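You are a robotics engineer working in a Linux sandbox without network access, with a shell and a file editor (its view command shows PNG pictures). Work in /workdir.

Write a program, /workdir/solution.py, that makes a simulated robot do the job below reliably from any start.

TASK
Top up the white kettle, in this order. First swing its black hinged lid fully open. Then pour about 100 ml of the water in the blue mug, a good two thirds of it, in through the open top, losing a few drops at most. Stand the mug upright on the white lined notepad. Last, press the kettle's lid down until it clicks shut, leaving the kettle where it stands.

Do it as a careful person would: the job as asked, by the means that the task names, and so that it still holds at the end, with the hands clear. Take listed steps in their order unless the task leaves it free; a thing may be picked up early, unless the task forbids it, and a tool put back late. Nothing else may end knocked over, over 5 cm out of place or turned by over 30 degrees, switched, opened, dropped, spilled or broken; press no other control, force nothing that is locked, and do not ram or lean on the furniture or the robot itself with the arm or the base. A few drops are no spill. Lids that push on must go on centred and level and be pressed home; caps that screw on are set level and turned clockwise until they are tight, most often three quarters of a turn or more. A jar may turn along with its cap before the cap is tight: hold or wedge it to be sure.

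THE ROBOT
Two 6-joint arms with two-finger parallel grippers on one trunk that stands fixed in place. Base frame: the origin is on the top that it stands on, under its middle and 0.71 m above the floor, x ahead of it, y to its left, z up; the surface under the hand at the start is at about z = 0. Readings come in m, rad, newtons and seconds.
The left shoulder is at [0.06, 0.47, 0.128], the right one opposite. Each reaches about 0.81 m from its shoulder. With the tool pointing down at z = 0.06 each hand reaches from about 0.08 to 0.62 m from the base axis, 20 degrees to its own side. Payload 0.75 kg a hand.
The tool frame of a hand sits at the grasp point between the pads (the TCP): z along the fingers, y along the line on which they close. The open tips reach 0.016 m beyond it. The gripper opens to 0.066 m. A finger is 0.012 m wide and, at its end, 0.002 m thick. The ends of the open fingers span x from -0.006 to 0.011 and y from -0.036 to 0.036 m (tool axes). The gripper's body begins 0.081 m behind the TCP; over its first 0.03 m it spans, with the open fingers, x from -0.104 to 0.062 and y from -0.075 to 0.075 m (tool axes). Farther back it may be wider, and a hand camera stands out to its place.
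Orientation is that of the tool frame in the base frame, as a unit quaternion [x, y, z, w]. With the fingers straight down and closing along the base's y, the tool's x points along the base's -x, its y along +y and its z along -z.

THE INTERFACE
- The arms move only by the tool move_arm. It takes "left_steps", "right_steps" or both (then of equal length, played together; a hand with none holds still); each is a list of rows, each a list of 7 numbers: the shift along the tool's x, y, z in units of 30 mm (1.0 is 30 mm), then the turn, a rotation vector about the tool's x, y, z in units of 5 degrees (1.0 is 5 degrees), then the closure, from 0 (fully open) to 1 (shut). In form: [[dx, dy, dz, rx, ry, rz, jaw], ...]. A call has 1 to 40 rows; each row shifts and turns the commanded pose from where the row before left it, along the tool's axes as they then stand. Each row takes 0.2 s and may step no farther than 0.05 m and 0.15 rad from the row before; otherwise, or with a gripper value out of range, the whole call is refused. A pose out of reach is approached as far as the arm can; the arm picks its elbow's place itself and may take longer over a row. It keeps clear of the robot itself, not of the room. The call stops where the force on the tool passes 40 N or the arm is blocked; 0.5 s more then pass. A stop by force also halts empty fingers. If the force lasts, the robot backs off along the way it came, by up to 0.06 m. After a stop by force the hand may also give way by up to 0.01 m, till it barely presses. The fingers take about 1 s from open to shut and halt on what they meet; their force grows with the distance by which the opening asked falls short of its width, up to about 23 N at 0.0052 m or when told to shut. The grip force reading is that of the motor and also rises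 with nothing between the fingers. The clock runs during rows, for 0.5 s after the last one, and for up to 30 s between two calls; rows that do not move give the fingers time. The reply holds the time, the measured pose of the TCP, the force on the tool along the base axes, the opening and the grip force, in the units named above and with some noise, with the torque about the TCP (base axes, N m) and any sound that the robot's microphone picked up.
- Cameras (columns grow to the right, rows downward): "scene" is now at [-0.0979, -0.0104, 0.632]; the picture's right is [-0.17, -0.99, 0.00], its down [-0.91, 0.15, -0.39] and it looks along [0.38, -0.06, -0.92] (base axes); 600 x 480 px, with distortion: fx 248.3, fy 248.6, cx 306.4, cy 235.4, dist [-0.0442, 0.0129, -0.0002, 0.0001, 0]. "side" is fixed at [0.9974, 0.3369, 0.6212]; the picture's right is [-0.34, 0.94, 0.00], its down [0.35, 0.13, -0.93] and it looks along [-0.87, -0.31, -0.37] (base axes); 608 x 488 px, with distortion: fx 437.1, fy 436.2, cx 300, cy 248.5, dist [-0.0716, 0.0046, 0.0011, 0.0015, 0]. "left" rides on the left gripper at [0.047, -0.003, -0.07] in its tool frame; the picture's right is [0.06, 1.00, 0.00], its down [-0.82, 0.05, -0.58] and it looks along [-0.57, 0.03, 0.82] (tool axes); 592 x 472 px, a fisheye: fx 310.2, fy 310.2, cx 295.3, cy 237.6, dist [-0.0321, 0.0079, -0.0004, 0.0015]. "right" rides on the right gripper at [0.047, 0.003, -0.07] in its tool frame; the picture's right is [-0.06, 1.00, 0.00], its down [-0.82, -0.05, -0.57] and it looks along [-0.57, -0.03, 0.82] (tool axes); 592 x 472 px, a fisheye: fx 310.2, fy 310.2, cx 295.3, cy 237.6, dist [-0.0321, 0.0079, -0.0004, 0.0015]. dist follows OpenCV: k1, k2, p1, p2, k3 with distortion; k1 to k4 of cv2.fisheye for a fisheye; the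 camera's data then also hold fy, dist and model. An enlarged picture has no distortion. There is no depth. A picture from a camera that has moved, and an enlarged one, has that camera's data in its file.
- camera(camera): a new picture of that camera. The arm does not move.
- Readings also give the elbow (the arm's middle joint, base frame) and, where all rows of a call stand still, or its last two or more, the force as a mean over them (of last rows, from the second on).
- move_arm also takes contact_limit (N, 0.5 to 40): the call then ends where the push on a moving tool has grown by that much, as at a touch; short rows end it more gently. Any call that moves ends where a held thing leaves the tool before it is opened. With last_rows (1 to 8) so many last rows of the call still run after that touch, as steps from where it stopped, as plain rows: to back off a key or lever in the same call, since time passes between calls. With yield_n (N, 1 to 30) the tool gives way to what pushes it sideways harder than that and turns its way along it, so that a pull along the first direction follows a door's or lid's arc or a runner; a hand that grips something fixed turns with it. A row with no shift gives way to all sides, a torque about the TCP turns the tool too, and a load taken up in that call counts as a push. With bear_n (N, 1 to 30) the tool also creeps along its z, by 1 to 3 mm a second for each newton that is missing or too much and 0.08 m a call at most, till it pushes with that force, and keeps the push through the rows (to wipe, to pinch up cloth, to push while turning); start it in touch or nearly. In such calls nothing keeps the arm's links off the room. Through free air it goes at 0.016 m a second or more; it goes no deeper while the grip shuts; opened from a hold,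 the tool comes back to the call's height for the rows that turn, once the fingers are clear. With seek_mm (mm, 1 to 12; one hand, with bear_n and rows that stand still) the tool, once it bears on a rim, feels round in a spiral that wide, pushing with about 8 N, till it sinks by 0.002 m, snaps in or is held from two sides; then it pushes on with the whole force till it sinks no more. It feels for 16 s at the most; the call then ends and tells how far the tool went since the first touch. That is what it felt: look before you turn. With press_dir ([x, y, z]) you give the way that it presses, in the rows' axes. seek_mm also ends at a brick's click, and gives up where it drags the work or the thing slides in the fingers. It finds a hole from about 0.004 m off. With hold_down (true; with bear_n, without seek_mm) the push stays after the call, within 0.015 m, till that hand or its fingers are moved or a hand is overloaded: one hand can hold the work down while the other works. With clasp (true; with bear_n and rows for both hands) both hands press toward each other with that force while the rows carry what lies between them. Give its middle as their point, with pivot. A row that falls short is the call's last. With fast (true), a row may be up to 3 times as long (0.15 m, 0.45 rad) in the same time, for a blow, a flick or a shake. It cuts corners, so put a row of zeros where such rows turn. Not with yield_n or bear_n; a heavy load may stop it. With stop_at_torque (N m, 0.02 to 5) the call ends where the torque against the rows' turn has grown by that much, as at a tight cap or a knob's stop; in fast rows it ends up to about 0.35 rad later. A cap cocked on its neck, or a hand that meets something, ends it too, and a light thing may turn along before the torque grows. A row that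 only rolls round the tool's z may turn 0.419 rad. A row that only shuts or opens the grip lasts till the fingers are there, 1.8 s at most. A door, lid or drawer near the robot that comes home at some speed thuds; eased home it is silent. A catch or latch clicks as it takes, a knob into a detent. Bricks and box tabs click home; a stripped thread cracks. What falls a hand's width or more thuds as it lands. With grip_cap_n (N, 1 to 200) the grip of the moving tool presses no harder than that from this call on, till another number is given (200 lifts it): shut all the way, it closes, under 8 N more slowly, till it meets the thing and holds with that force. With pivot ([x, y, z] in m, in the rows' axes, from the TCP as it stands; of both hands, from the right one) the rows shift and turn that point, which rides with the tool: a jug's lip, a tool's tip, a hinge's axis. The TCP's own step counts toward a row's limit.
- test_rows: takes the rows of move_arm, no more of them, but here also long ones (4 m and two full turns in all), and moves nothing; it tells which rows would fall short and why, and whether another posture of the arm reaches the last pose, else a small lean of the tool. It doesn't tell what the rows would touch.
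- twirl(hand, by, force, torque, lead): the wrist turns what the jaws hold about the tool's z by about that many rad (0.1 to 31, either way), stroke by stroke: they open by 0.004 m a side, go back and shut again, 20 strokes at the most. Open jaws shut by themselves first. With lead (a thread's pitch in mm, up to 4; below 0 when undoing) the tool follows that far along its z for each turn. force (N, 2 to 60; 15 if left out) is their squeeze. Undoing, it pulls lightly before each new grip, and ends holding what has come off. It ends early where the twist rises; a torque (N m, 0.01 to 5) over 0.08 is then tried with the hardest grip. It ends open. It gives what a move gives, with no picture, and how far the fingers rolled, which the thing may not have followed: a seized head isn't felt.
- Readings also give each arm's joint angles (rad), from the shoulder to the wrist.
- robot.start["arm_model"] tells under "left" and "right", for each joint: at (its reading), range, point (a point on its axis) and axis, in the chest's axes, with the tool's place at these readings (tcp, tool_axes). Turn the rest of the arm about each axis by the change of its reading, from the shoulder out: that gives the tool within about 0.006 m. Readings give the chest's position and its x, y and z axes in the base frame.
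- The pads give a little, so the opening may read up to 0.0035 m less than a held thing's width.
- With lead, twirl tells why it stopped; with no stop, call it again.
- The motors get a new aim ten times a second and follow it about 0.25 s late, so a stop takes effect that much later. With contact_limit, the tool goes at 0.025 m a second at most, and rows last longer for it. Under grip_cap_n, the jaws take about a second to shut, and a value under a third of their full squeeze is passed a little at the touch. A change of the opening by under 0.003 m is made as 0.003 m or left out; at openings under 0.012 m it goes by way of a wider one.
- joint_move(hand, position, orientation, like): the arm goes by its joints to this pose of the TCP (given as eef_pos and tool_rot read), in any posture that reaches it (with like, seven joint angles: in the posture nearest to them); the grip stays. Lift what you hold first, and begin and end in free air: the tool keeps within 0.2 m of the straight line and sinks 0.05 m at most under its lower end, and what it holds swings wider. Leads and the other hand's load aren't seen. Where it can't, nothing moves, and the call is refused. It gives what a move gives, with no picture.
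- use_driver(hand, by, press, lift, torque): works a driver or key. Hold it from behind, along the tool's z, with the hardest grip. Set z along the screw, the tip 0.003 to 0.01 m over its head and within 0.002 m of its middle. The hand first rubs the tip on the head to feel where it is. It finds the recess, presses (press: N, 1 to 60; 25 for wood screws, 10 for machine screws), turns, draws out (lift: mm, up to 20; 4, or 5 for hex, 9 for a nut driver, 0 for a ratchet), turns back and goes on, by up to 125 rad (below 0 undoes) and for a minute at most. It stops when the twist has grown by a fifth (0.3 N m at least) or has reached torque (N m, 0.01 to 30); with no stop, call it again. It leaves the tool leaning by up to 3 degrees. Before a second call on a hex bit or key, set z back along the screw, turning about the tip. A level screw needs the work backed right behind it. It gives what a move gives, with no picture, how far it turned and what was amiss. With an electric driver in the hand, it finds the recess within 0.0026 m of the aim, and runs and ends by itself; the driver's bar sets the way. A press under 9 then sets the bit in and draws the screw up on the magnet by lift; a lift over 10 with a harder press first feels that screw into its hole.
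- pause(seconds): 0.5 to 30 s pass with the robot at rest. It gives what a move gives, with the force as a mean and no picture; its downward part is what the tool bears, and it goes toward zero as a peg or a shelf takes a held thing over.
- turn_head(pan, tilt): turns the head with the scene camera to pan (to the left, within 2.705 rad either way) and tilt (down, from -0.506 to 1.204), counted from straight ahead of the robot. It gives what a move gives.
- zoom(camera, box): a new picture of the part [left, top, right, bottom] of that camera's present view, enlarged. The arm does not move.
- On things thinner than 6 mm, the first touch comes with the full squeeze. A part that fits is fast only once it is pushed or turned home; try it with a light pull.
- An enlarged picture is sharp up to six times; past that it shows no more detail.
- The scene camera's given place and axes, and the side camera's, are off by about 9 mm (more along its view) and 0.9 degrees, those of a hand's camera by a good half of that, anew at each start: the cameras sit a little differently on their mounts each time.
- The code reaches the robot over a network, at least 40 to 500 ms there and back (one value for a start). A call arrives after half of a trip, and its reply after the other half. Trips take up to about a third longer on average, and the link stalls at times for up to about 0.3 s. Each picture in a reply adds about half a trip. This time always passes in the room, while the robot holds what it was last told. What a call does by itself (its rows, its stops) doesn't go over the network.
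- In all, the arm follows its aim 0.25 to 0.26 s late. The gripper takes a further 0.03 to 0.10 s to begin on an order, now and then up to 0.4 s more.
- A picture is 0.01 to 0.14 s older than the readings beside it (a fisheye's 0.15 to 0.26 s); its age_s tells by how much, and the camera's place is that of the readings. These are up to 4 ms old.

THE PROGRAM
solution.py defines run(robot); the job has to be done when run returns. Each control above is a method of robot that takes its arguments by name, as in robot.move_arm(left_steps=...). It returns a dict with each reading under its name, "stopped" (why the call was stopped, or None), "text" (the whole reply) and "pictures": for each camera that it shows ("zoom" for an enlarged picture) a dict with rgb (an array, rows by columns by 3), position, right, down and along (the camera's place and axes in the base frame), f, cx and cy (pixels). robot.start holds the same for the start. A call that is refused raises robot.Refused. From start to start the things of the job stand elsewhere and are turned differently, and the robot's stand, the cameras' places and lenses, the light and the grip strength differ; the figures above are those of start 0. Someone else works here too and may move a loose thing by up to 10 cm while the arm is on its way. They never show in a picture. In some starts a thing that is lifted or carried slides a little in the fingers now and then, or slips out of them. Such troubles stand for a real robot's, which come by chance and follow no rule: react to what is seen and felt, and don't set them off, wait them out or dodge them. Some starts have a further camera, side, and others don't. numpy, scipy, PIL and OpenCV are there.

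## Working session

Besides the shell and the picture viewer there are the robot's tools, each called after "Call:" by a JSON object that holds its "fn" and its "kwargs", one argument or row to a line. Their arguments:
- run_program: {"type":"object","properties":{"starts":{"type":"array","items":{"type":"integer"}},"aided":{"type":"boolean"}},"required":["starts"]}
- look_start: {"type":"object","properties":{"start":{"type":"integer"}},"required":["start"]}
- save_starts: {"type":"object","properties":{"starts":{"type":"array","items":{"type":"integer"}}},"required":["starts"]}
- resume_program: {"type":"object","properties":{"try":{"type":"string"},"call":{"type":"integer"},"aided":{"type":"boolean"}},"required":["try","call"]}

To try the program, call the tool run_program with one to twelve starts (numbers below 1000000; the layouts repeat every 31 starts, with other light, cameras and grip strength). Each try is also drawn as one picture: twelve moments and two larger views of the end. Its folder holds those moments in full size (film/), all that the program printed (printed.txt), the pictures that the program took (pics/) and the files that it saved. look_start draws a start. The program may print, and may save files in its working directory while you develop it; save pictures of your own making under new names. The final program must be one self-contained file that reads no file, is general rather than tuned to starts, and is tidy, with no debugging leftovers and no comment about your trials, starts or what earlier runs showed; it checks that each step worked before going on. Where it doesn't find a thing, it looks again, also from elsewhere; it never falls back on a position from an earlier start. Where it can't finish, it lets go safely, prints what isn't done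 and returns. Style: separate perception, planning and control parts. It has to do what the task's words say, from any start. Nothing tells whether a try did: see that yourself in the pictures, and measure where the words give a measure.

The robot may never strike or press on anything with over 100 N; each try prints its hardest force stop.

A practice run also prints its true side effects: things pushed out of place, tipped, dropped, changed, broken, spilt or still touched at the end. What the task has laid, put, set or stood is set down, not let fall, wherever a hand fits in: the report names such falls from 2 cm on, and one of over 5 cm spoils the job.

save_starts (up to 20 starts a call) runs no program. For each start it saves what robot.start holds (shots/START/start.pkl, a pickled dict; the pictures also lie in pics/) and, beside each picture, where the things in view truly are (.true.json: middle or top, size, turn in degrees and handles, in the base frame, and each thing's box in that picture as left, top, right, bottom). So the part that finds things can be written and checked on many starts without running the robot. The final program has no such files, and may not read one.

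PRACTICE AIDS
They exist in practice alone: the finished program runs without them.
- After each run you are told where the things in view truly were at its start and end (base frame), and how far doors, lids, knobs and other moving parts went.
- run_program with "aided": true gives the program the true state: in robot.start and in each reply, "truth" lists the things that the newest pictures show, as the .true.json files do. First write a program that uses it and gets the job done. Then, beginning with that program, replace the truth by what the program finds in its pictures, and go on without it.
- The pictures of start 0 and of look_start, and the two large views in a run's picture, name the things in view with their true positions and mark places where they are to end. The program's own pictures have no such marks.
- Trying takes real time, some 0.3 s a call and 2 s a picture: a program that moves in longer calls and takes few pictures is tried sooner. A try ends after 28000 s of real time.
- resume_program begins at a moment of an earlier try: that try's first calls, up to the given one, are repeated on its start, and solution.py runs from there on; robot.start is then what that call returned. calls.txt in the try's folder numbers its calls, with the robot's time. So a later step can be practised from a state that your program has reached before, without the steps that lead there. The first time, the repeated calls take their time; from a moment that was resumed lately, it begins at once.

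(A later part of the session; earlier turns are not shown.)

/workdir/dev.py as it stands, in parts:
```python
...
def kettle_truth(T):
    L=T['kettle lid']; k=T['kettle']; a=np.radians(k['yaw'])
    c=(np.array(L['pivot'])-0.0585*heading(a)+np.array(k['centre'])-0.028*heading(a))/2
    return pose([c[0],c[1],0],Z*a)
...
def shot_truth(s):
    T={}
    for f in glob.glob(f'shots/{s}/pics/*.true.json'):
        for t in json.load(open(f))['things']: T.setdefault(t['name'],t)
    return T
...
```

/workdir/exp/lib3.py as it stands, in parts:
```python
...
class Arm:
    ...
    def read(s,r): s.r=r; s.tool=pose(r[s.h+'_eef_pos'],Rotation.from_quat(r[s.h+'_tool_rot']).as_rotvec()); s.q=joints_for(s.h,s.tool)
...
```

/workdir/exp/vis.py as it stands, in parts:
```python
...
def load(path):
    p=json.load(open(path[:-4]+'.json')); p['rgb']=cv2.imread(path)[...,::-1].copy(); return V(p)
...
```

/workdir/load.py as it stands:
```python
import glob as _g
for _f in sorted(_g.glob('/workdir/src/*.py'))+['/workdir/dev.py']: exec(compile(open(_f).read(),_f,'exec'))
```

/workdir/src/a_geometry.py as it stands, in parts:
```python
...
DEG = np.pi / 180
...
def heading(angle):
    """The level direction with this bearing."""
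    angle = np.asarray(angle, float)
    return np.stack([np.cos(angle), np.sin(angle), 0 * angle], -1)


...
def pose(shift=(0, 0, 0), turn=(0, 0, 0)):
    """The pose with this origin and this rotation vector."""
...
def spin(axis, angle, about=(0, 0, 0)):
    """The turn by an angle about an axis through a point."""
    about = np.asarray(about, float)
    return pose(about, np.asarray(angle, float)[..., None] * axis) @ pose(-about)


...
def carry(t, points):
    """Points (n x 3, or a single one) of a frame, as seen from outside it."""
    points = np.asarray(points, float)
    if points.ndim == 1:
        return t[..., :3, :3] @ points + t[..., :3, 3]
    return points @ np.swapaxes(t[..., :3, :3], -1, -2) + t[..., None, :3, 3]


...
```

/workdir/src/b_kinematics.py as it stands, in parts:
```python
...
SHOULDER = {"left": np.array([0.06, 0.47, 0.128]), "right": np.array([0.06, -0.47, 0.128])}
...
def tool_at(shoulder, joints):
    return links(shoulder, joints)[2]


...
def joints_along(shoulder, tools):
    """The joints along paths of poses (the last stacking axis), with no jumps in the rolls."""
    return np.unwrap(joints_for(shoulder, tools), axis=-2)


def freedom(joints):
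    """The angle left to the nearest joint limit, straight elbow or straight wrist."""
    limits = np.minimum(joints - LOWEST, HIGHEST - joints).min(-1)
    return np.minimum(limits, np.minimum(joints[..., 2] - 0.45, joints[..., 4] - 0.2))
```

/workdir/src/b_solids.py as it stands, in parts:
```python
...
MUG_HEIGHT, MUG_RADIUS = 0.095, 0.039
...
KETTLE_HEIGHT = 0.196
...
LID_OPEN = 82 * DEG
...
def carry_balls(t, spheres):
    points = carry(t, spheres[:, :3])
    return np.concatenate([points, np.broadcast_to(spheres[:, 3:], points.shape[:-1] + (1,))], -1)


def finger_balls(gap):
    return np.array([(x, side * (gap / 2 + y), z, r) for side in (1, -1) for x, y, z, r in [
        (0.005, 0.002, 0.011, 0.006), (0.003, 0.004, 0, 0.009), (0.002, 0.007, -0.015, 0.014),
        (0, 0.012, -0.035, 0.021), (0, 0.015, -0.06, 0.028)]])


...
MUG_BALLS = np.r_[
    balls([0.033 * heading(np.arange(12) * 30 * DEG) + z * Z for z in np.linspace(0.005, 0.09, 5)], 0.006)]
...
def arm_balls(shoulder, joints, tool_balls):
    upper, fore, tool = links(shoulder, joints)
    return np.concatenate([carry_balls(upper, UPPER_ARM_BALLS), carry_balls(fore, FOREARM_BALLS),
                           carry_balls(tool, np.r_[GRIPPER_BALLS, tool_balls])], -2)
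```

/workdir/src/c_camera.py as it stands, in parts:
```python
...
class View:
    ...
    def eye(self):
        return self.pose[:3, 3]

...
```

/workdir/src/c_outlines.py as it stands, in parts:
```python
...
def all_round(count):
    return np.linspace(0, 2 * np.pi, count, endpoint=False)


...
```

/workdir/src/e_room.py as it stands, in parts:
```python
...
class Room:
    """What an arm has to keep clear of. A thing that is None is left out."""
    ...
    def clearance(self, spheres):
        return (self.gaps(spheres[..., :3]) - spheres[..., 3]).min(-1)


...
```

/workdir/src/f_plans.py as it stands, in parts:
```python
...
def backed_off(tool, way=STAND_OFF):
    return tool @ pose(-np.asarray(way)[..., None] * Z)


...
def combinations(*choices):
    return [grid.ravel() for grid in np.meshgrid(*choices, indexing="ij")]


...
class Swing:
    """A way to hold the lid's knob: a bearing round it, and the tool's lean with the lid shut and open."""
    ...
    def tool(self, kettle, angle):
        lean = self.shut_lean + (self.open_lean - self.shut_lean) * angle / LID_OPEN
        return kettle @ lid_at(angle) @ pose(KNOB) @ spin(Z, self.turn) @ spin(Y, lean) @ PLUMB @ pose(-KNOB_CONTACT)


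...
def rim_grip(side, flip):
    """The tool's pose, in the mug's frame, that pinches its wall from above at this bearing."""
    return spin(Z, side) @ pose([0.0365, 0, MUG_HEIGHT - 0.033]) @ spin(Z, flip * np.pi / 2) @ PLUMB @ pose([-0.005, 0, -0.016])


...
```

```bash
cd /workdir; cat exp/e3.py exp/e4.py | cut -c1-220; for r in 007_start18 009_start18 010_start0 011_start0; do echo == $r; cut -c1-200 runs/$r/printed.txt | head -24; done
```

```text
def rim(phi,tau,depth,flip):
    # fingertip centre 'depth' below the rim; the wall crossing is centred between tip and rim
    r=heading(phi); t=np.cross(Z,r); z=-Z*np.cos(tau)+t*np.sin(tau)
    tip=r*0.0365+Z*(0.095-depth)+t*np.tan(tau)*depth*0.25
    T=frame(tip,z,r*flip); return T@pose([-0.005,0,-0.016])
def handle(pitch,tip,flip):
    z=-X*np.cos(pitch)-Z*np.sin(pitch); return frame(np.array([tip[0],0,tip[1]]),z,Y*flip)@pose([-0.005,0,-0.016])
def main(robot):
    st=pickle.load(open('/workdir/shots/18/start.pkl','rb'))
    a=Arm(robot,'right',st)
    def mug_now(): 
        v=zoom(robot,st,'side',a.read[:3,3]-Z*0.02,0.25); m=v.truth['mug']; print('      mug',m['centre'],'yaw',m['yaw'],'tilt',m['tilt']); return m
    m={'centre':[0.101,-0.148,0.048],'yaw':-124}
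    for name,f in [('rim0',lambda y,fl:rim(0-y,0,0.033,fl)),('rim45',lambda y,fl:rim(0-y,45*DEG,0.028,fl)),('rim30',lambda y,fl:rim(0-y,30*DEG,0.033,fl)),('handle',lambda y,fl:handle(65*DEG,(0.055,0.045),fl))]:
        M=mug_truth(m); y=m['yaw']*DEG
        G=min([f(y,1),f(y,-1)],key=lambda G:(M@G)[1,0]); print('==',name,ik('right',M@G))
        back=pose([0,0,-0.07]); a.jump(pose(Z*0.03)@M@G@back); a.to(M@G@back,jaw=0.4)
        for b in (back,pose([0,0,-0.035])):
            v=a.look(); F=fit_shape(v,mug_edges,M,[0.012]*3+[0.06,0.06,0.06 if name=='handle' else 0.01]); print('   fit',fmt(difference(M,F.pose)),round(F.share,2),F.count); M=F.pose
            a.rel(M@G@pose([0,0,-0.035]) if b is back else M@G,step=0.01)
        a.settle(M@G); a.show('at'); a.grip(1,grip_cap_n=200); a.show('grip'); v=a.look(); mug_now()
        low=a.cmd; a.to(pose(Z*0.035)@a.cmd,step=0.01); a.show('lift'); v=a.look(); F=fit_shape(v,mug_edges,v.tool@inverse(G),[0.004]*3+[0.1]*3); print('   ingrip',fmt(difference(inverse(G),inverse(v.tool)@F.pose)),round
        if m1['tilt']<15:
            a.to(pose(Z*0.04)@a.cmd,step=0.01); up=a.cmd; c=carry(up@inverse(G),Z*0.05)
            for ax in (X,-X,Y):
                a.to(spin(ax,35*DEG,c)@up,turn=0.07); v=a.look(); F=fit_shape(v,mug_edges,v.tool@inverse(G),[0.004]*3+[0.1]*3); print('   ingrip',ax,fmt(difference(inverse(G),inverse(v.tool)@F.pose)),round(F.share,2),F.c
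            a.to(up,turn=0.07); mug_now()
        a.to(low,step=0.01); a.grip(0.4); a.to(a.cmd@back); m=mug_now(); a.to(pose(Z*0.03)@a.cmd)
def main(robot):
    st=pickle.load(open('/workdir/shots/0/start.pkl','rb'))
    a=Arm(robot,'left',st)
    knob=np.array([0.212,-0.003,0.222]); piv=np.array([0.202,0.071,0.199]); ax=unit(np.array([-0.99,-0.12,0]))
    def lid(tag=''):
        v=zoom(robot,st,'side',knob+Z*0.02,0.22); print('    lid',v.truth['kettle lid']['now'],v.truth['kettle']['centre'],v.truth['kettle']['tilt']); return v.truth['kettle lid']['now']
    T0=spin(ax,20*DEG,knob)@frame(knob+Z*0.007,-Z,-ax)
    def at(t): k=carry(spin(ax,t*DEG,piv),knob); return pose(k-knob)@spin(ax,0.4*t*DEG,knob)@T0
    a.jump(T0@pose([0,0,-0.07])); a.to(T0@pose([0,0,-0.03]),jaw=0.5); a.rel(T0,step=0.01); a.settle(T0); last=0
    for t in (40,55,65,74,82):
        a.grip(1,grip_cap_n=12); off=a.cmd[:3,3]-a.read[:3,3]
        a.path([pose(off)@at(u) for u in np.arange(last+2.5,t+0.1,2.5)]); a.settle(at(t),1); lid(); a.grip(0.4); a.show('rel'); r=robot.pause(seconds=1.5); print([l for l in r['text'].split('\n') if not l.startswith(('le
        now=lid(); last=now
        if now>80: break
        a.rel(at(now),step=0.015); a.settle(at(now))
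    a.to(a.cmd@pose([0,0,-0.07]),jaw=1); now=lid()
    # push shut with closed tips on the dome between knob and hinge
    p=piv+unit((knob-piv)*[1,1,0])*0.048+Z*0.012
    def push(t,back=0):
        q=carry(spin(ax,t*DEG,piv),p+Z*back); return spin(ax,(20+t*0.55)*DEG,q)@frame(q,-Z,-ax)@pose([-0.005,0,-0.016])
    a.rel(push(now,0.03)); a.rel(push(now,0.003),step=0.01); off=a.cmd[:3,3]-a.read[:3,3]; last=now
    for t in (72,64,56,48,40,30,15,5,0):
        if t<last: a.path([pose(off)@push(u) for u in np.arange(last-2.5,t-0.1,-2.5)]); a.show(str(t)); now=lid(); last=t
        if now<3: break
    for i in range(6):
        a.to(pose(-Z*0.005)@a.cmd); a.show('press')
        if lid()<0.5: break
    a.to(pose(Z*0.05)@a.cmd); a.show('up'); lid()
== 007_start18
Traceback (most recent call last):
  File "solution.py", line 63, in run
    try: main(robot)
         ~~~~^^^^^^^
  File "solution.py", line 97, in main
    open_lid(robot)
    ~~~~~~~~^^^^^^^
  File "solution.py", line 85, in open_lid
    a.jump(knob+Zt*0.07,R); a.to(knob+Zt*0.03,jaw=0.4); a.settle(knob+Zt*0.03,R)
    ~~~~~~^^^^^^^^^^^^^^^^
  File "solution.py", line 50, in jump
    s.r=s.robot.joint_move(hand=s.h,position=[float(v) for v in p],orientation=[float(v) for v in Rot.from_matrix(R).as_quat()],**kw); s.p,s.R=np.array(p,float),R; LOG.append(('move',s.r))
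        ~~~~~~~~~~~~~~~~~~^^^^^^^^^^^^^^^^^^^^^^^^^^^^^^^^^^^^^^^^^^^^^^^^^^^^^^^^^^^^^^^^^^^^^^^^^^^^^^^^^^^^^^^^^^^^^^^^^^^^^^^^^^^
Refused: it found no way there; nothing moved
== 009_start18
cal [-3.8 -1.4 -2.5  0.1 -0.  -0.2] 0.8970588235294118
== rim0 [ 1.3191  0.1008  1.9648  0.      1.076  -0.2517]
   fit [15.6 -8.1 -4.5 -1.8 -3.9 -0. ] 0.71 94
   fit [-2.3  0.8  1.7  0.2 -0.3  0. ] 0.63 83
at 33.7 [ 0.1557 -0.1335  0.0732] err [ -1.1  -3.1 -11.1  -1.6   0.6   0.2] F [3.1, 10.4, -1.7] gap 0.0401 0.1 []
grip 35.3 [ 0.1547 -0.1332  0.0736] err [ -2.1  -2.8 -10.7  -1.6   0.7  -0.2] F [2.3, 9.9, 0.4] gap 0.0037 32.7 []
      mug [0.105, -0.15, 0.048] yaw -121.0 tilt 0
lift 37.0 [ 0.1551 -0.1353  0.1   ] err [ -1.7  -4.9 -19.3  -2.7   0.8  -0.1] F [-0.2, 0.6, -13.0] gap 0.0037 33.2 []
   ingrip [-1.7 -1.7 -4.1  0.6 -0.5 -7.3] 0.67 87
      mug [0.105, -0.153, 0.074] yaw -121.0 tilt 1
   ingrip [1. 0. 0.] [-1.9 -1.6 -3.9  0.6 -0.6 -7.1] 0.67 88 seen tilt 32.8
      mug [0.111, -0.147, 0.116] yaw -128.0 tilt 34
   ingrip [-1. -0. -0.] [-1.9 -1.7 -3.8  0.7 -0.5 -7.3] 0.64 84 seen tilt 35.8
      mug [0.108, -0.149, 0.131] yaw -123.0 tilt 34
   ingrip [0. 1. 0.] [-1.9 -1.8 -3.6  0.8 -0.4 -6.8] 0.63 83 seen tilt 30.3
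      mug [0.112, -0.144, 0.13] yaw -117.0 tilt 34
      mug [0.106, -0.149, 0.118] yaw -121.0 tilt 1
      mug [0.109, -0.148, 0.048] yaw -122.0 tilt 0
== rim45 [ 1.1169 -0.1831  2.5323  1.3881  0.3207 -1.7107]
   fit [  3.8 -10.7 -13.8  -2.2  -4.3   0. ] 0.8 84
   fit [-2.6  3.5  5.2  0.1 -0.1 -0. ] 0.64 72
STOP 66.7 [ 0.1541 -0.1391  0.1023] err [ 4.  -1.2 35.2  4.7  0.2 -1.9] F [1.9, 12.0, -2.2] gap 0.0398 0.3 ['stops so far: 1, the hardest at 45 N', 'stopped in row 4 (right hand): the force on the too
STOP 68.6 [ 0.1542 -0.1334  0.1024] err [ 7.1  6.5 53.6  8.5 -1.  -2.8] F [-2.0, -0.6, -0.1] gap 0.0394 0.1 ['stops so far: 2, the hardest at 47 N', 'stopped in row 1 (right hand): the force on the to
at 69.4 [ 0.1545 -0.132   0.1028] err [ 4.   4.9 27.   4.2 -0.9 -0.8] F [-3.3, -28.7, 20.6] gap 0.0394 0.1 ['stops so far: 2, the hardest at 47 N']
== 010_start0
cal [ 5.9  0.3 -5.9  0.2 -0.1 -0.2] 0.9852941176470589
20 12.6 [0.2123 0.008  0.2423] err [  2.4  -4.5 -15.9   2.    0.5   0.1] F [7.4, -19.5, 7.6] gap 0.0232 11.8 []
    lid 13.2 [0.206, 0.041, 0.098] 0
    lid -0.0 [0.206, 0.041, 0.098] 0
    lid -0.0 [0.206, 0.041, 0.098] 0
press 23.5 [0.21   0.0225 0.2297] err [ 2.   1.3 -2.1  0.7 -0.   0.1] F [1.5, -3.6, 6.8] gap 0.0 17.6 []
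    lid -0.0 [0.206, 0.041, 0.098] 0
up 25.2 [0.2086 0.023  0.2742] err [ 0.6  1.8 -7.6  1.   0.1  0.2] F [-4.5, 15.9, -10.1] gap 0.0 17.6 []
    lid -0.0 [0.206, 0.041, 0.098] 0
== 011_start0
cal [ 5.9  0.3 -5.9  0.2 -0.1 -0.2] 0.9852941176470589
    lid 40.2 [0.206, 0.041, 0.098] 0
rel 16.8 [0.2072 0.0339 0.27  ] err [  2.4  -3.1 -11.8   1.5   0.6   0.3] F [5.6, -10.4, 4.5] gap 0.0392 0.1 ['heard: click']
[] ['stopped', 'text', 'clock', 'chest position', 'chest axes', 'head pan, tilt', 'truth', 'pictures']
    lid -0.0 [0.206, 0.041, 0.098] 0
    lid 56.2 [0.205, 0.041, 0.098] 0
rel 32.1 [0.2044 0.0541 0.2793] err [ 3.  -1.4 -6.3  0.8  0.   0.2] F [1.5, -5.6, 3.3] gap 0.0392 0.1 ['heard: click']
[] ['stopped', 'text', 'clock', 'chest position', 'chest axes', 'head pan, tilt', 'truth', 'pictures']
    lid -0.0 [0.206, 0.041, 0.098] 0
    lid 67.7 [0.205, 0.041, 0.098] 0
rel 50.7 [0.2034 0.0677 0.2793] err [ 2.5 -0.9 -7.1  0.8  0.2  0. ] F [5.0, -6.8, 3.9] gap 0.0392 0.0 ['heard: click']
[] ['stopped', 'text', 'clock', 'chest position', 'chest axes', 'head pan, tilt', 'truth', 'pictures']
    lid -0.0 [0.205, 0.041, 0.098] 0
    lid 75.5 [0.204, 0.042, 0.098] 1
rel 69.9 [0.2019 0.0798 0.2817] err [  2.5  -2.  -11.3   1.5   0.5  -0.1] F [5.3, -11.3, 5.9] gap 0.0395 0.1 []
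[] ['stopped', 'text', 'clock', 'chest position', 'chest axes', 'head pan, tilt', 'truth', 'pictures']
    lid 78.0 [0.205, 0.042, 0.098] 0
    lid 82.0 [0.204, 0.043, 0.098] 1
rel 80.6 [0.1992 0.0878 0.2811] err [ 2.8 -2.8 -9.9  1.1  0.7 -0.1] F [3.2, -10.4, 2.6] gap 0.0398 0.0 []
[] ['stopped', 'text', 'clock', 'chest position', 'chest axes', 'head pan, tilt', 'truth', 'pictures']
    lid 81.7 [0.205, 0.043, 0.098] 0
    lid 81.9 [0.205, 0.043, 0.098] 0
72 89.8 [0.204  0.0807 0.2611] err [ 1.3  2.9 -7.   0.8  0.2  0.2] F [-5.5, 8.8, -5.9] gap 0.0 15.8 ['heard: click']
    lid -0.0 [0.205, 0.043, 0.098] 0
```

```bash
cd /workdir; cat > exp/t_far.py <<'E'
exec(open('load.py').read())
HOME=np.array([0,-0.335,1.587,0,1.9,0])
def mugp(K,lip,way,back,side,tilt,cl=0.016):
    run=0.058-back
    height=np.minimum(cl/np.sin(tilt)+run/np.tan(tilt),MUG_HEIGHT*np.cos(tilt)+cl)
    p=(KETTLE_HEIGHT+height)[...,None]*Z-back[...,None]*heading(way)-side[...,None]*X
    return K@pose(p)@spin(Z,way)@spin(Y,tilt)@spin(Z,-lip)@pose(-MUG_RADIUS*heading(lip)-MUG_HEIGHT*Z)
for s in (6,9,1,2,5,14,16,17,19,23,24,26,28,30):
    T=shot_truth(s); K=kettle_truth(T)
    for h in (HANDS if s in (6,9) else ['right']):
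      for t0 in (44,50):
        tilts=np.array([t0,57,66,77])*DEG
        rel,flip,way,back,side=[c[:,None] for c in combinations(np.arange(-100,101,20)*DEG,[1,-1],np.arange(0,360,10)*DEG,[0.015,0.005,-0.005,-0.015],[0.01,0.02])]
        G=rim_grip(0*rel,flip); M=mugp(K,np.pi+rel,way,back,side,tilts); Tl=M@G; q=joints_along(SHOULDER[h],Tl); fr=freedom(q).min(-1)
        room=Room(K,LID_OPEN,None,None); ok=fr>-0.1
        c1=np.full(len(fr),-1.);c2=c1.copy()
        c1[ok]=room.clearance(arm_balls(SHOULDER[h],q[ok],finger_balls(0.004))).min(-1); c2[ok]=room.clearance(carry_balls(M[ok],MUG_BALLS)).min(-1)
        good=(c1>0.012)&(c2>0.008); b=np.argmax(np.where(good,fr,-9))
        print(s,h,t0,'fr',round(fr[b],2) if good.any() else None,'rel',rel[b]/DEG,'way',way[b]/DEG,back[b],side[b],round(c1[b],3),round(c2[b],3),'q3',np.round(q[b,:,2],2),'q5',np.round(q[b,:,4],2))
E
python exp/t_far.py
```

```text
6 left 44 fr 0.13 rel [100.] way [100.] [-0.015] [0.02] 0.039 0.014 q3 [0.66 1.12 1.34 1.53] q5 [1.16 0.71 0.49 0.43]
6 left 50 fr 0.22 rel [100.] way [100.] [-0.015] [0.02] 0.039 0.014 q3 [0.91 1.12 1.34 1.53] q5 [0.93 0.71 0.49 0.43]
6 right 44 fr 0.39 rel [-100.] way [260.] [-0.015] [0.02] 0.039 0.014 q3 [0.84 1.08 1.22 1.34] q5 [1.61 1.49 1.45 1.46]
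6 right 50 fr 0.53 rel [-100.] way [260.] [0.005] [0.02] 0.021 0.012 q3 [0.98 1.11 1.23 1.34] q5 [1.49 1.44 1.41 1.42]
9 left 44 fr 0.55 rel [-100.] way [260.] [-0.015] [0.02] 0.039 0.014 q3 [1.   1.25 1.4  1.53] q5 [1.41 1.25 1.21 1.22]
9 left 50 fr 0.67 rel [-100.] way [260.] [-0.015] [0.02] 0.039 0.014 q3 [1.12 1.25 1.4  1.53] q5 [1.32 1.25 1.21 1.22]
9 right 44 fr None rel [-100.] way [0.] [0.015] [0.01] -1.0 -1.0 q3 [0.2  0.52 0.8  0.99] q5 [1.59 1.33 1.19 1.14]
9 right 50 fr None rel [-100.] way [0.] [0.015] [0.01] -1.0 -1.0 q3 [0.2  0.52 0.8  0.99] q5 [1.51 1.33 1.19 1.14]
1 right 44 fr None rel [-100.] way [0.] [0.015] [0.01] -0.03 0.007 q3 [1.09 1.42 1.59 1.75] q5 [0.91 0.47 0.22 0.22]
1 right 50 fr None rel [-100.] way [0.] [0.015] [0.01] -0.03 0.01 q3 [1.26 1.42 1.59 1.75] q5 [0.7  0.47 0.22 0.22]
2 right 44 fr None rel [-100.] way [0.] [0.015] [0.01] -1.0 -1.0 q3 [0.2  0.97 1.18 1.36] q5 [1.37 0.8  0.62 0.55]
2 right 50 fr None rel [-100.] way [0.] [0.015] [0.01] -0.03 0.01 q3 [0.72 0.97 1.18 1.36] q5 [1.02 0.8  0.62 0.55]
5 right 44 fr 0.3 rel [100.] way [90.] [-0.015] [0.02] 0.028 0.017 q3 [0.81 1.2  1.4  1.57] q5 [1.15 0.78 0.61 0.58]
5 right 50 fr 0.41 rel [100.] way [100.] [-0.015] [0.02] 0.039 0.014 q3 [0.86 1.06 1.26 1.44] q5 [1.12 0.96 0.82 0.79]
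14 right 44 fr None rel [-100.] way [0.] [0.015] [0.01] -1.0 -1.0 q3 [0.2  0.2  0.2  0.68] q5 [1.48 1.3  1.19 0.99]
14 right 50 fr None rel [-100.] way [0.] [0.015] [0.01] -1.0 -1.0 q3 [0.2  0.2  0.2  0.68] q5 [1.39 1.3  1.19 0.99]
16 right 44 fr None rel [-100.] way [0.] [0.015] [0.01] -1.0 -1.0 q3 [0.2  0.68 0.97 1.18] q5 [1.35 0.9  0.66 0.54]
16 right 50 fr None rel [-100.] way [0.] [0.015] [0.01] -1.0 -1.0 q3 [0.2  0.68 0.97 1.18] q5 [1.24 0.9  0.66 0.54]
17 right 44 fr 0.45 rel [-100.] way [280.] [-0.015] [0.02] 0.013 0.018 q3 [1.03 1.35 1.53 1.69] q5 [1.09 0.78 0.65 0.66]
17 right 50 fr 0.45 rel [-100.] way [280.] [-0.015] [0.02] 0.013 0.018 q3 [1.19 1.35 1.53 1.69] q5 [0.94 0.78 0.65 0.66]
19 right 44 fr None rel [-100.] way [0.] [0.015] [0.01] -1.0 -1.0 q3 [0.2  0.49 0.88 1.13] q5 [1.26 0.84 0.44 0.06]
19 right 50 fr None rel [-100.] way [0.] [0.015] [0.01] -1.0 -1.0 q3 [0.2  0.49 0.88 1.13] q5 [1.13 0.84 0.44 0.06]
23 right 44 fr 0.24 rel [20.] way [280.] [-0.015] [0.02] 0.014 0.018 q3 [0.89 1.29 1.51 1.73] q5 [1.13 0.73 0.52 0.44]
23 right 50 fr 0.24 rel [20.] way [280.] [-0.015] [0.02] 0.014 0.018 q3 [1.09 1.29 1.51 1.73] q5 [0.94 0.73 0.52 0.44]
24 right 44 fr 0.67 rel [100.] way [100.] [-0.015] [0.02] 0.039 0.014 q3 [1.12 1.34 1.48 1.61] q5 [1.4  1.27 1.23 1.26]
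24 right 50 fr 0.78 rel [100.] way [100.] [-0.015] [0.02] 0.039 0.014 q3 [1.23 1.34 1.48 1.61] q5 [1.33 1.27 1.23 1.26]
26 right 44 fr None rel [-100.] way [0.] [0.015] [0.01] -1.0 -1.0 q3 [0.2  0.84 1.09 1.29] q5 [1.31 0.75 0.48 0.34]
26 right 50 fr None rel [-100.] way [0.] [0.015] [0.01] -0.03 0.01 q3 [0.48 0.84 1.09 1.29] q5 [1.06 0.75 0.48 0.34]
28 right 44 fr 0.33 rel [100.] way [90.] [-0.015] [0.01] 0.021 0.012 q3 [0.79 1.18 1.38 1.55] q5 [1.17 0.81 0.65 0.62]
28 right 50 fr 0.44 rel [100.] way [90.] [-0.015] [0.02] 0.028 0.017 q3 [0.95 1.15 1.35 1.52] q5 [1.01 0.83 0.67 0.64]
30 right 44 fr 0.29 rel [80.] way [100.] [-0.015] [0.02] 0.042 0.015 q3 [1.22 1.52 1.7  1.88] q5 [0.99 0.65 0.49 0.49]
30 right 50 fr 0.29 rel [80.] way [100.] [-0.015] [0.02] 0.042 0.015 q3 [1.37 1.52 1.7  1.88] q5 [0.82 0.65 0.49 0.49]
```

```bash
cd /workdir; cat > exp/t_lid.py <<'E'
exec(open('load.py').read())
T=shot_truth(21); K=kettle_truth(T); sh=SHOULDER['left']
leans=np.arange(-90,91,7.5)*DEG
choices = np.array(combinations(all_round(48), leans, leans))
turn, shut, opened = choices = choices[:, np.abs(choices[1] - choices[2]) < 76 * DEG]
angles = np.array([0, 0, 0.25, 0.5, 0.75, 1, 1]) * LID_OPEN
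for so in (0.07,0.04,0.025):
    tools = backed_off(Swing(*choices[..., None]).tool(K, angles), np.array([1, 0, 0, 0, 0, 0, 1]) * so)
    q=joints_along(sh,tools); fr=freedom(q).min(-1); ok=np.flatnonzero(fr>0)
    room=Room(K,angles); c1=room.clearance(arm_balls(sh,q[ok],np.zeros((0,4)))).min(-1); c2=room.clearance(carry_balls(tools[ok],finger_balls(AJAR))).min(-1)
    sc=np.minimum(np.minimum(fr[ok]/0.1,c1/0.015),c2/0.003); print(so,len(ok))
    for b in np.argsort(-sc)[:6]: print('  ',choices[:,ok[b]]/DEG,round(fr[ok[b]],2),round(c1[b],3),round(c2[b],4),np.round(q[ok[b],:,2],2),np.round(q[ok[b],:,4],2))
E
python exp/t_lid.py
```

```text
0.07 262
   [307.5 -90.  -90. ] 0.18 0.026 0.0046 [2.38 2.2  2.01 1.72 1.33 0.8  0.63] [1.08 0.95 0.74 0.84 1.13 1.5  1.68]
   [307.5 -82.5 -90. ] 0.18 0.033 0.0046 [2.32 2.16 1.94 1.65 1.29 0.8  0.63] [0.93 0.8  0.73 0.9  1.18 1.5  1.68]
   [277.5 -82.5 -82.5] 0.25 0.025 0.0046 [1.81 1.79 1.62 1.4  1.14 0.83 0.7 ] [1.49 1.34 1.38 1.46 1.55 1.63 1.77]
   [277.5 -75.  -82.5] 0.25 0.028 0.0046 [1.75 1.74 1.55 1.33 1.09 0.83 0.7 ] [1.43 1.28 1.39 1.5  1.58 1.63 1.77]
   [307.5 -75.  -90. ] 0.18 0.033 0.0046 [2.23 2.1  1.87 1.59 1.24 0.8  0.63] [0.81 0.68 0.76 0.97 1.22 1.5  1.68]
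   [307.5 -67.5 -90. ] 0.18 0.033 0.0046 [2.13 2.02 1.79 1.51 1.2  0.8  0.63] [0.76 0.61 0.81 1.04 1.27 1.5  1.68]
0.04 332
   [307.5 -90.  -90. ] 0.27 0.026 0.0046 [2.31 2.2  2.01 1.72 1.33 0.8  0.72] [1.03 0.95 0.74 0.84 1.13 1.5  1.6 ]
   [307.5 -82.5 -90. ] 0.27 0.033 0.0046 [2.25 2.16 1.94 1.65 1.29 0.8  0.72] [0.87 0.8  0.73 0.9  1.18 1.5  1.6 ]
   [285.  -82.5 -82.5] 0.24 0.026 0.0046 [1.94 1.9  1.71 1.47 1.16 0.77 0.69] [1.29 1.21 1.24 1.34 1.48 1.63 1.71]
   [277.5 -82.5 -82.5] 0.32 0.025 0.0046 [1.8  1.79 1.62 1.4  1.14 0.83 0.77] [1.42 1.34 1.38 1.46 1.55 1.63 1.71]
   [285.  -75.  -82.5] 0.24 0.03 0.0046 [1.88 1.85 1.64 1.39 1.11 0.77 0.69] [1.23 1.14 1.25 1.38 1.51 1.63 1.71]
   [307.5 -75.  -90. ] 0.27 0.033 0.0046 [2.18 2.1  1.87 1.59 1.24 0.8  0.72] [0.75 0.68 0.76 0.97 1.22 1.5  1.6 ]
0.025 361
   [307.5 -90.  -90. ] 0.3 0.026 0.0046 [2.27 2.2  2.01 1.72 1.33 0.8  0.75] [1.   0.95 0.74 0.84 1.13 1.5  1.56]
   [307.5 -82.5 -90. ] 0.3 0.033 0.0046 [2.22 2.16 1.94 1.65 1.29 0.8  0.75] [0.84 0.8  0.73 0.9  1.18 1.5  1.56]
   [315.  -82.5 -90. ] 0.15 0.034 0.0046 [2.28 2.21 1.98 1.67 1.26 0.67 0.6 ] [0.7  0.67 0.55 0.78 1.14 1.56 1.63]
   [292.5 -82.5 -82.5] 0.17 0.029 0.0046 [2.04 2.   1.8  1.52 1.17 0.69 0.62] [1.13 1.07 1.08 1.21 1.41 1.64 1.7 ]
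   [285.  -82.5 -82.5] 0.27 0.026 0.0046 [1.92 1.9  1.71 1.47 1.16 0.77 0.72] [1.26 1.21 1.24 1.34 1.48 1.63 1.68]
   [277.5 -82.5 -82.5] 0.35 0.025 0.0046 [1.8  1.79 1.62 1.4  1.14 0.83 0.8 ] [1.39 1.34 1.38 1.46 1.55 1.63 1.68]
```

```bash
cd /workdir; cat > exp/t_lag.py <<'E'
exec(open('load.py').read())
for run in ('013_start0','013_start7'):
    L=pickle.load(open(f'runs/{run}/log.pkl','rb'))
    for h in HANDS:
        R=[r for k,r in L if k=='move' and r['h']==h and r['tag'] not in('swing','settle') and len(r['aims'])>3 and (r['gap']>0.03 or r['tag']=='carry')]
        if len(R)<10: continue
        e=np.array([r['q']-r['aims'][-1] for r in R]); d=np.array([r['aims'][-1]-r['aims'][-min(4,len(r['aims']))] for r in R]); q=np.array([r['q'] for r in R]); ld=np.array([r['gap']<0.01 for r in R])
        def z(q,p): return carry(tool_at(SHOULDER[h],q),np.array(p))[...,2]
        g=lambda p:np.stack([(z(q+1e-5*np.eye(6)[j],p)-z(q,p))/1e-5 for j in range(6)],1)
        g1=g([0,0,-0.12]); g2=g([0,0,0.03]); print(run,h,len(R),ld.sum())
        for j in range(6):
            A=np.c_[np.tanh(d[:,j]/0.01),g1[:,j]*~ld,g2[:,j]*ld]; c=np.linalg.lstsq(A,e[:,j],rcond=1e-3)[0]
            print('  ',j,np.round(c/DEG,2),'raw',round(e[:,j].std()/DEG,2),'res',round((e[:,j]-A@c).std()/DEG,2),'max',round(np.abs(e[:,j]).max()/DEG,2))
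E
python exp/t_lag.py
```

```text
013_start0 left 24 0
   0 [-0.31  0.    0.  ] raw 0.41 res 0.25 max 1.2
   1 [-0.62 -1.82  0.  ] raw 0.65 res 0.39 max 1.82
   2 [-0.46 -0.71  0.  ] raw 0.52 res 0.26 max 1.32
   3 [-0.29 -6.29  0.  ] raw 0.43 res 0.39 max 1.67
   4 [-0.33 -1.72  0.  ] raw 0.44 res 0.33 max 0.95
   5 [-0.28  0.    0.  ] raw 0.43 res 0.35 max 1.27
013_start0 right 29 26
   0 [-0.26  0.   -0.  ] raw 0.28 res 0.26 max 0.96
   1 [-0.88 -2.33 -3.04] raw 0.76 res 0.32 max 2.24
   2 [-0.44 -0.7  -0.92] raw 0.51 res 0.24 max 1.32
   3 [-0.34  0.   -0.36] raw 0.39 res 0.2 max 1.34
   4 [-0.24 -0.   -4.9 ] raw 0.44 res 0.27 max 1.21
   5 [-0.31 -0.   -0.  ] raw 0.43 res 0.25 max 1.15
013_start7 left 16 0
   0 [-0.38 -0.    0.  ] raw 0.36 res 0.21 max 1.05
   1 [-0.86 -2.52  0.  ] raw 0.8 res 0.43 max 2.5
   2 [-0.39  0.35  0.  ] raw 0.57 res 0.43 max 0.95
   3 [-0.35 -7.39  0.  ] raw 0.5 res 0.38 max 1.52
   4 [-0.22 -4.95  0.  ] raw 0.36 res 0.29 max 0.69
   5 [-0.36  0.    0.  ] raw 0.35 res 0.25 max 1.03
013_start7 right 29 26
   0 [-0.02  0.    0.  ] raw 0.25 res 0.25 max 0.89
   1 [-1.02 -2.33 -2.81] raw 0.93 res 0.27 max 2.31
   2 [-0.54 -2.24 -1.97] raw 0.55 res 0.24 max 1.64
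   3 [  -0.15 -197.5    -4.38] raw 0.44 res 0.28 max 1.62
   4 [-0.24 12.25 -2.86] raw 0.4 res 0.23 max 0.81
   5 [-0.32  0.   -0.  ] raw 0.43 res 0.26 max 1.27
```

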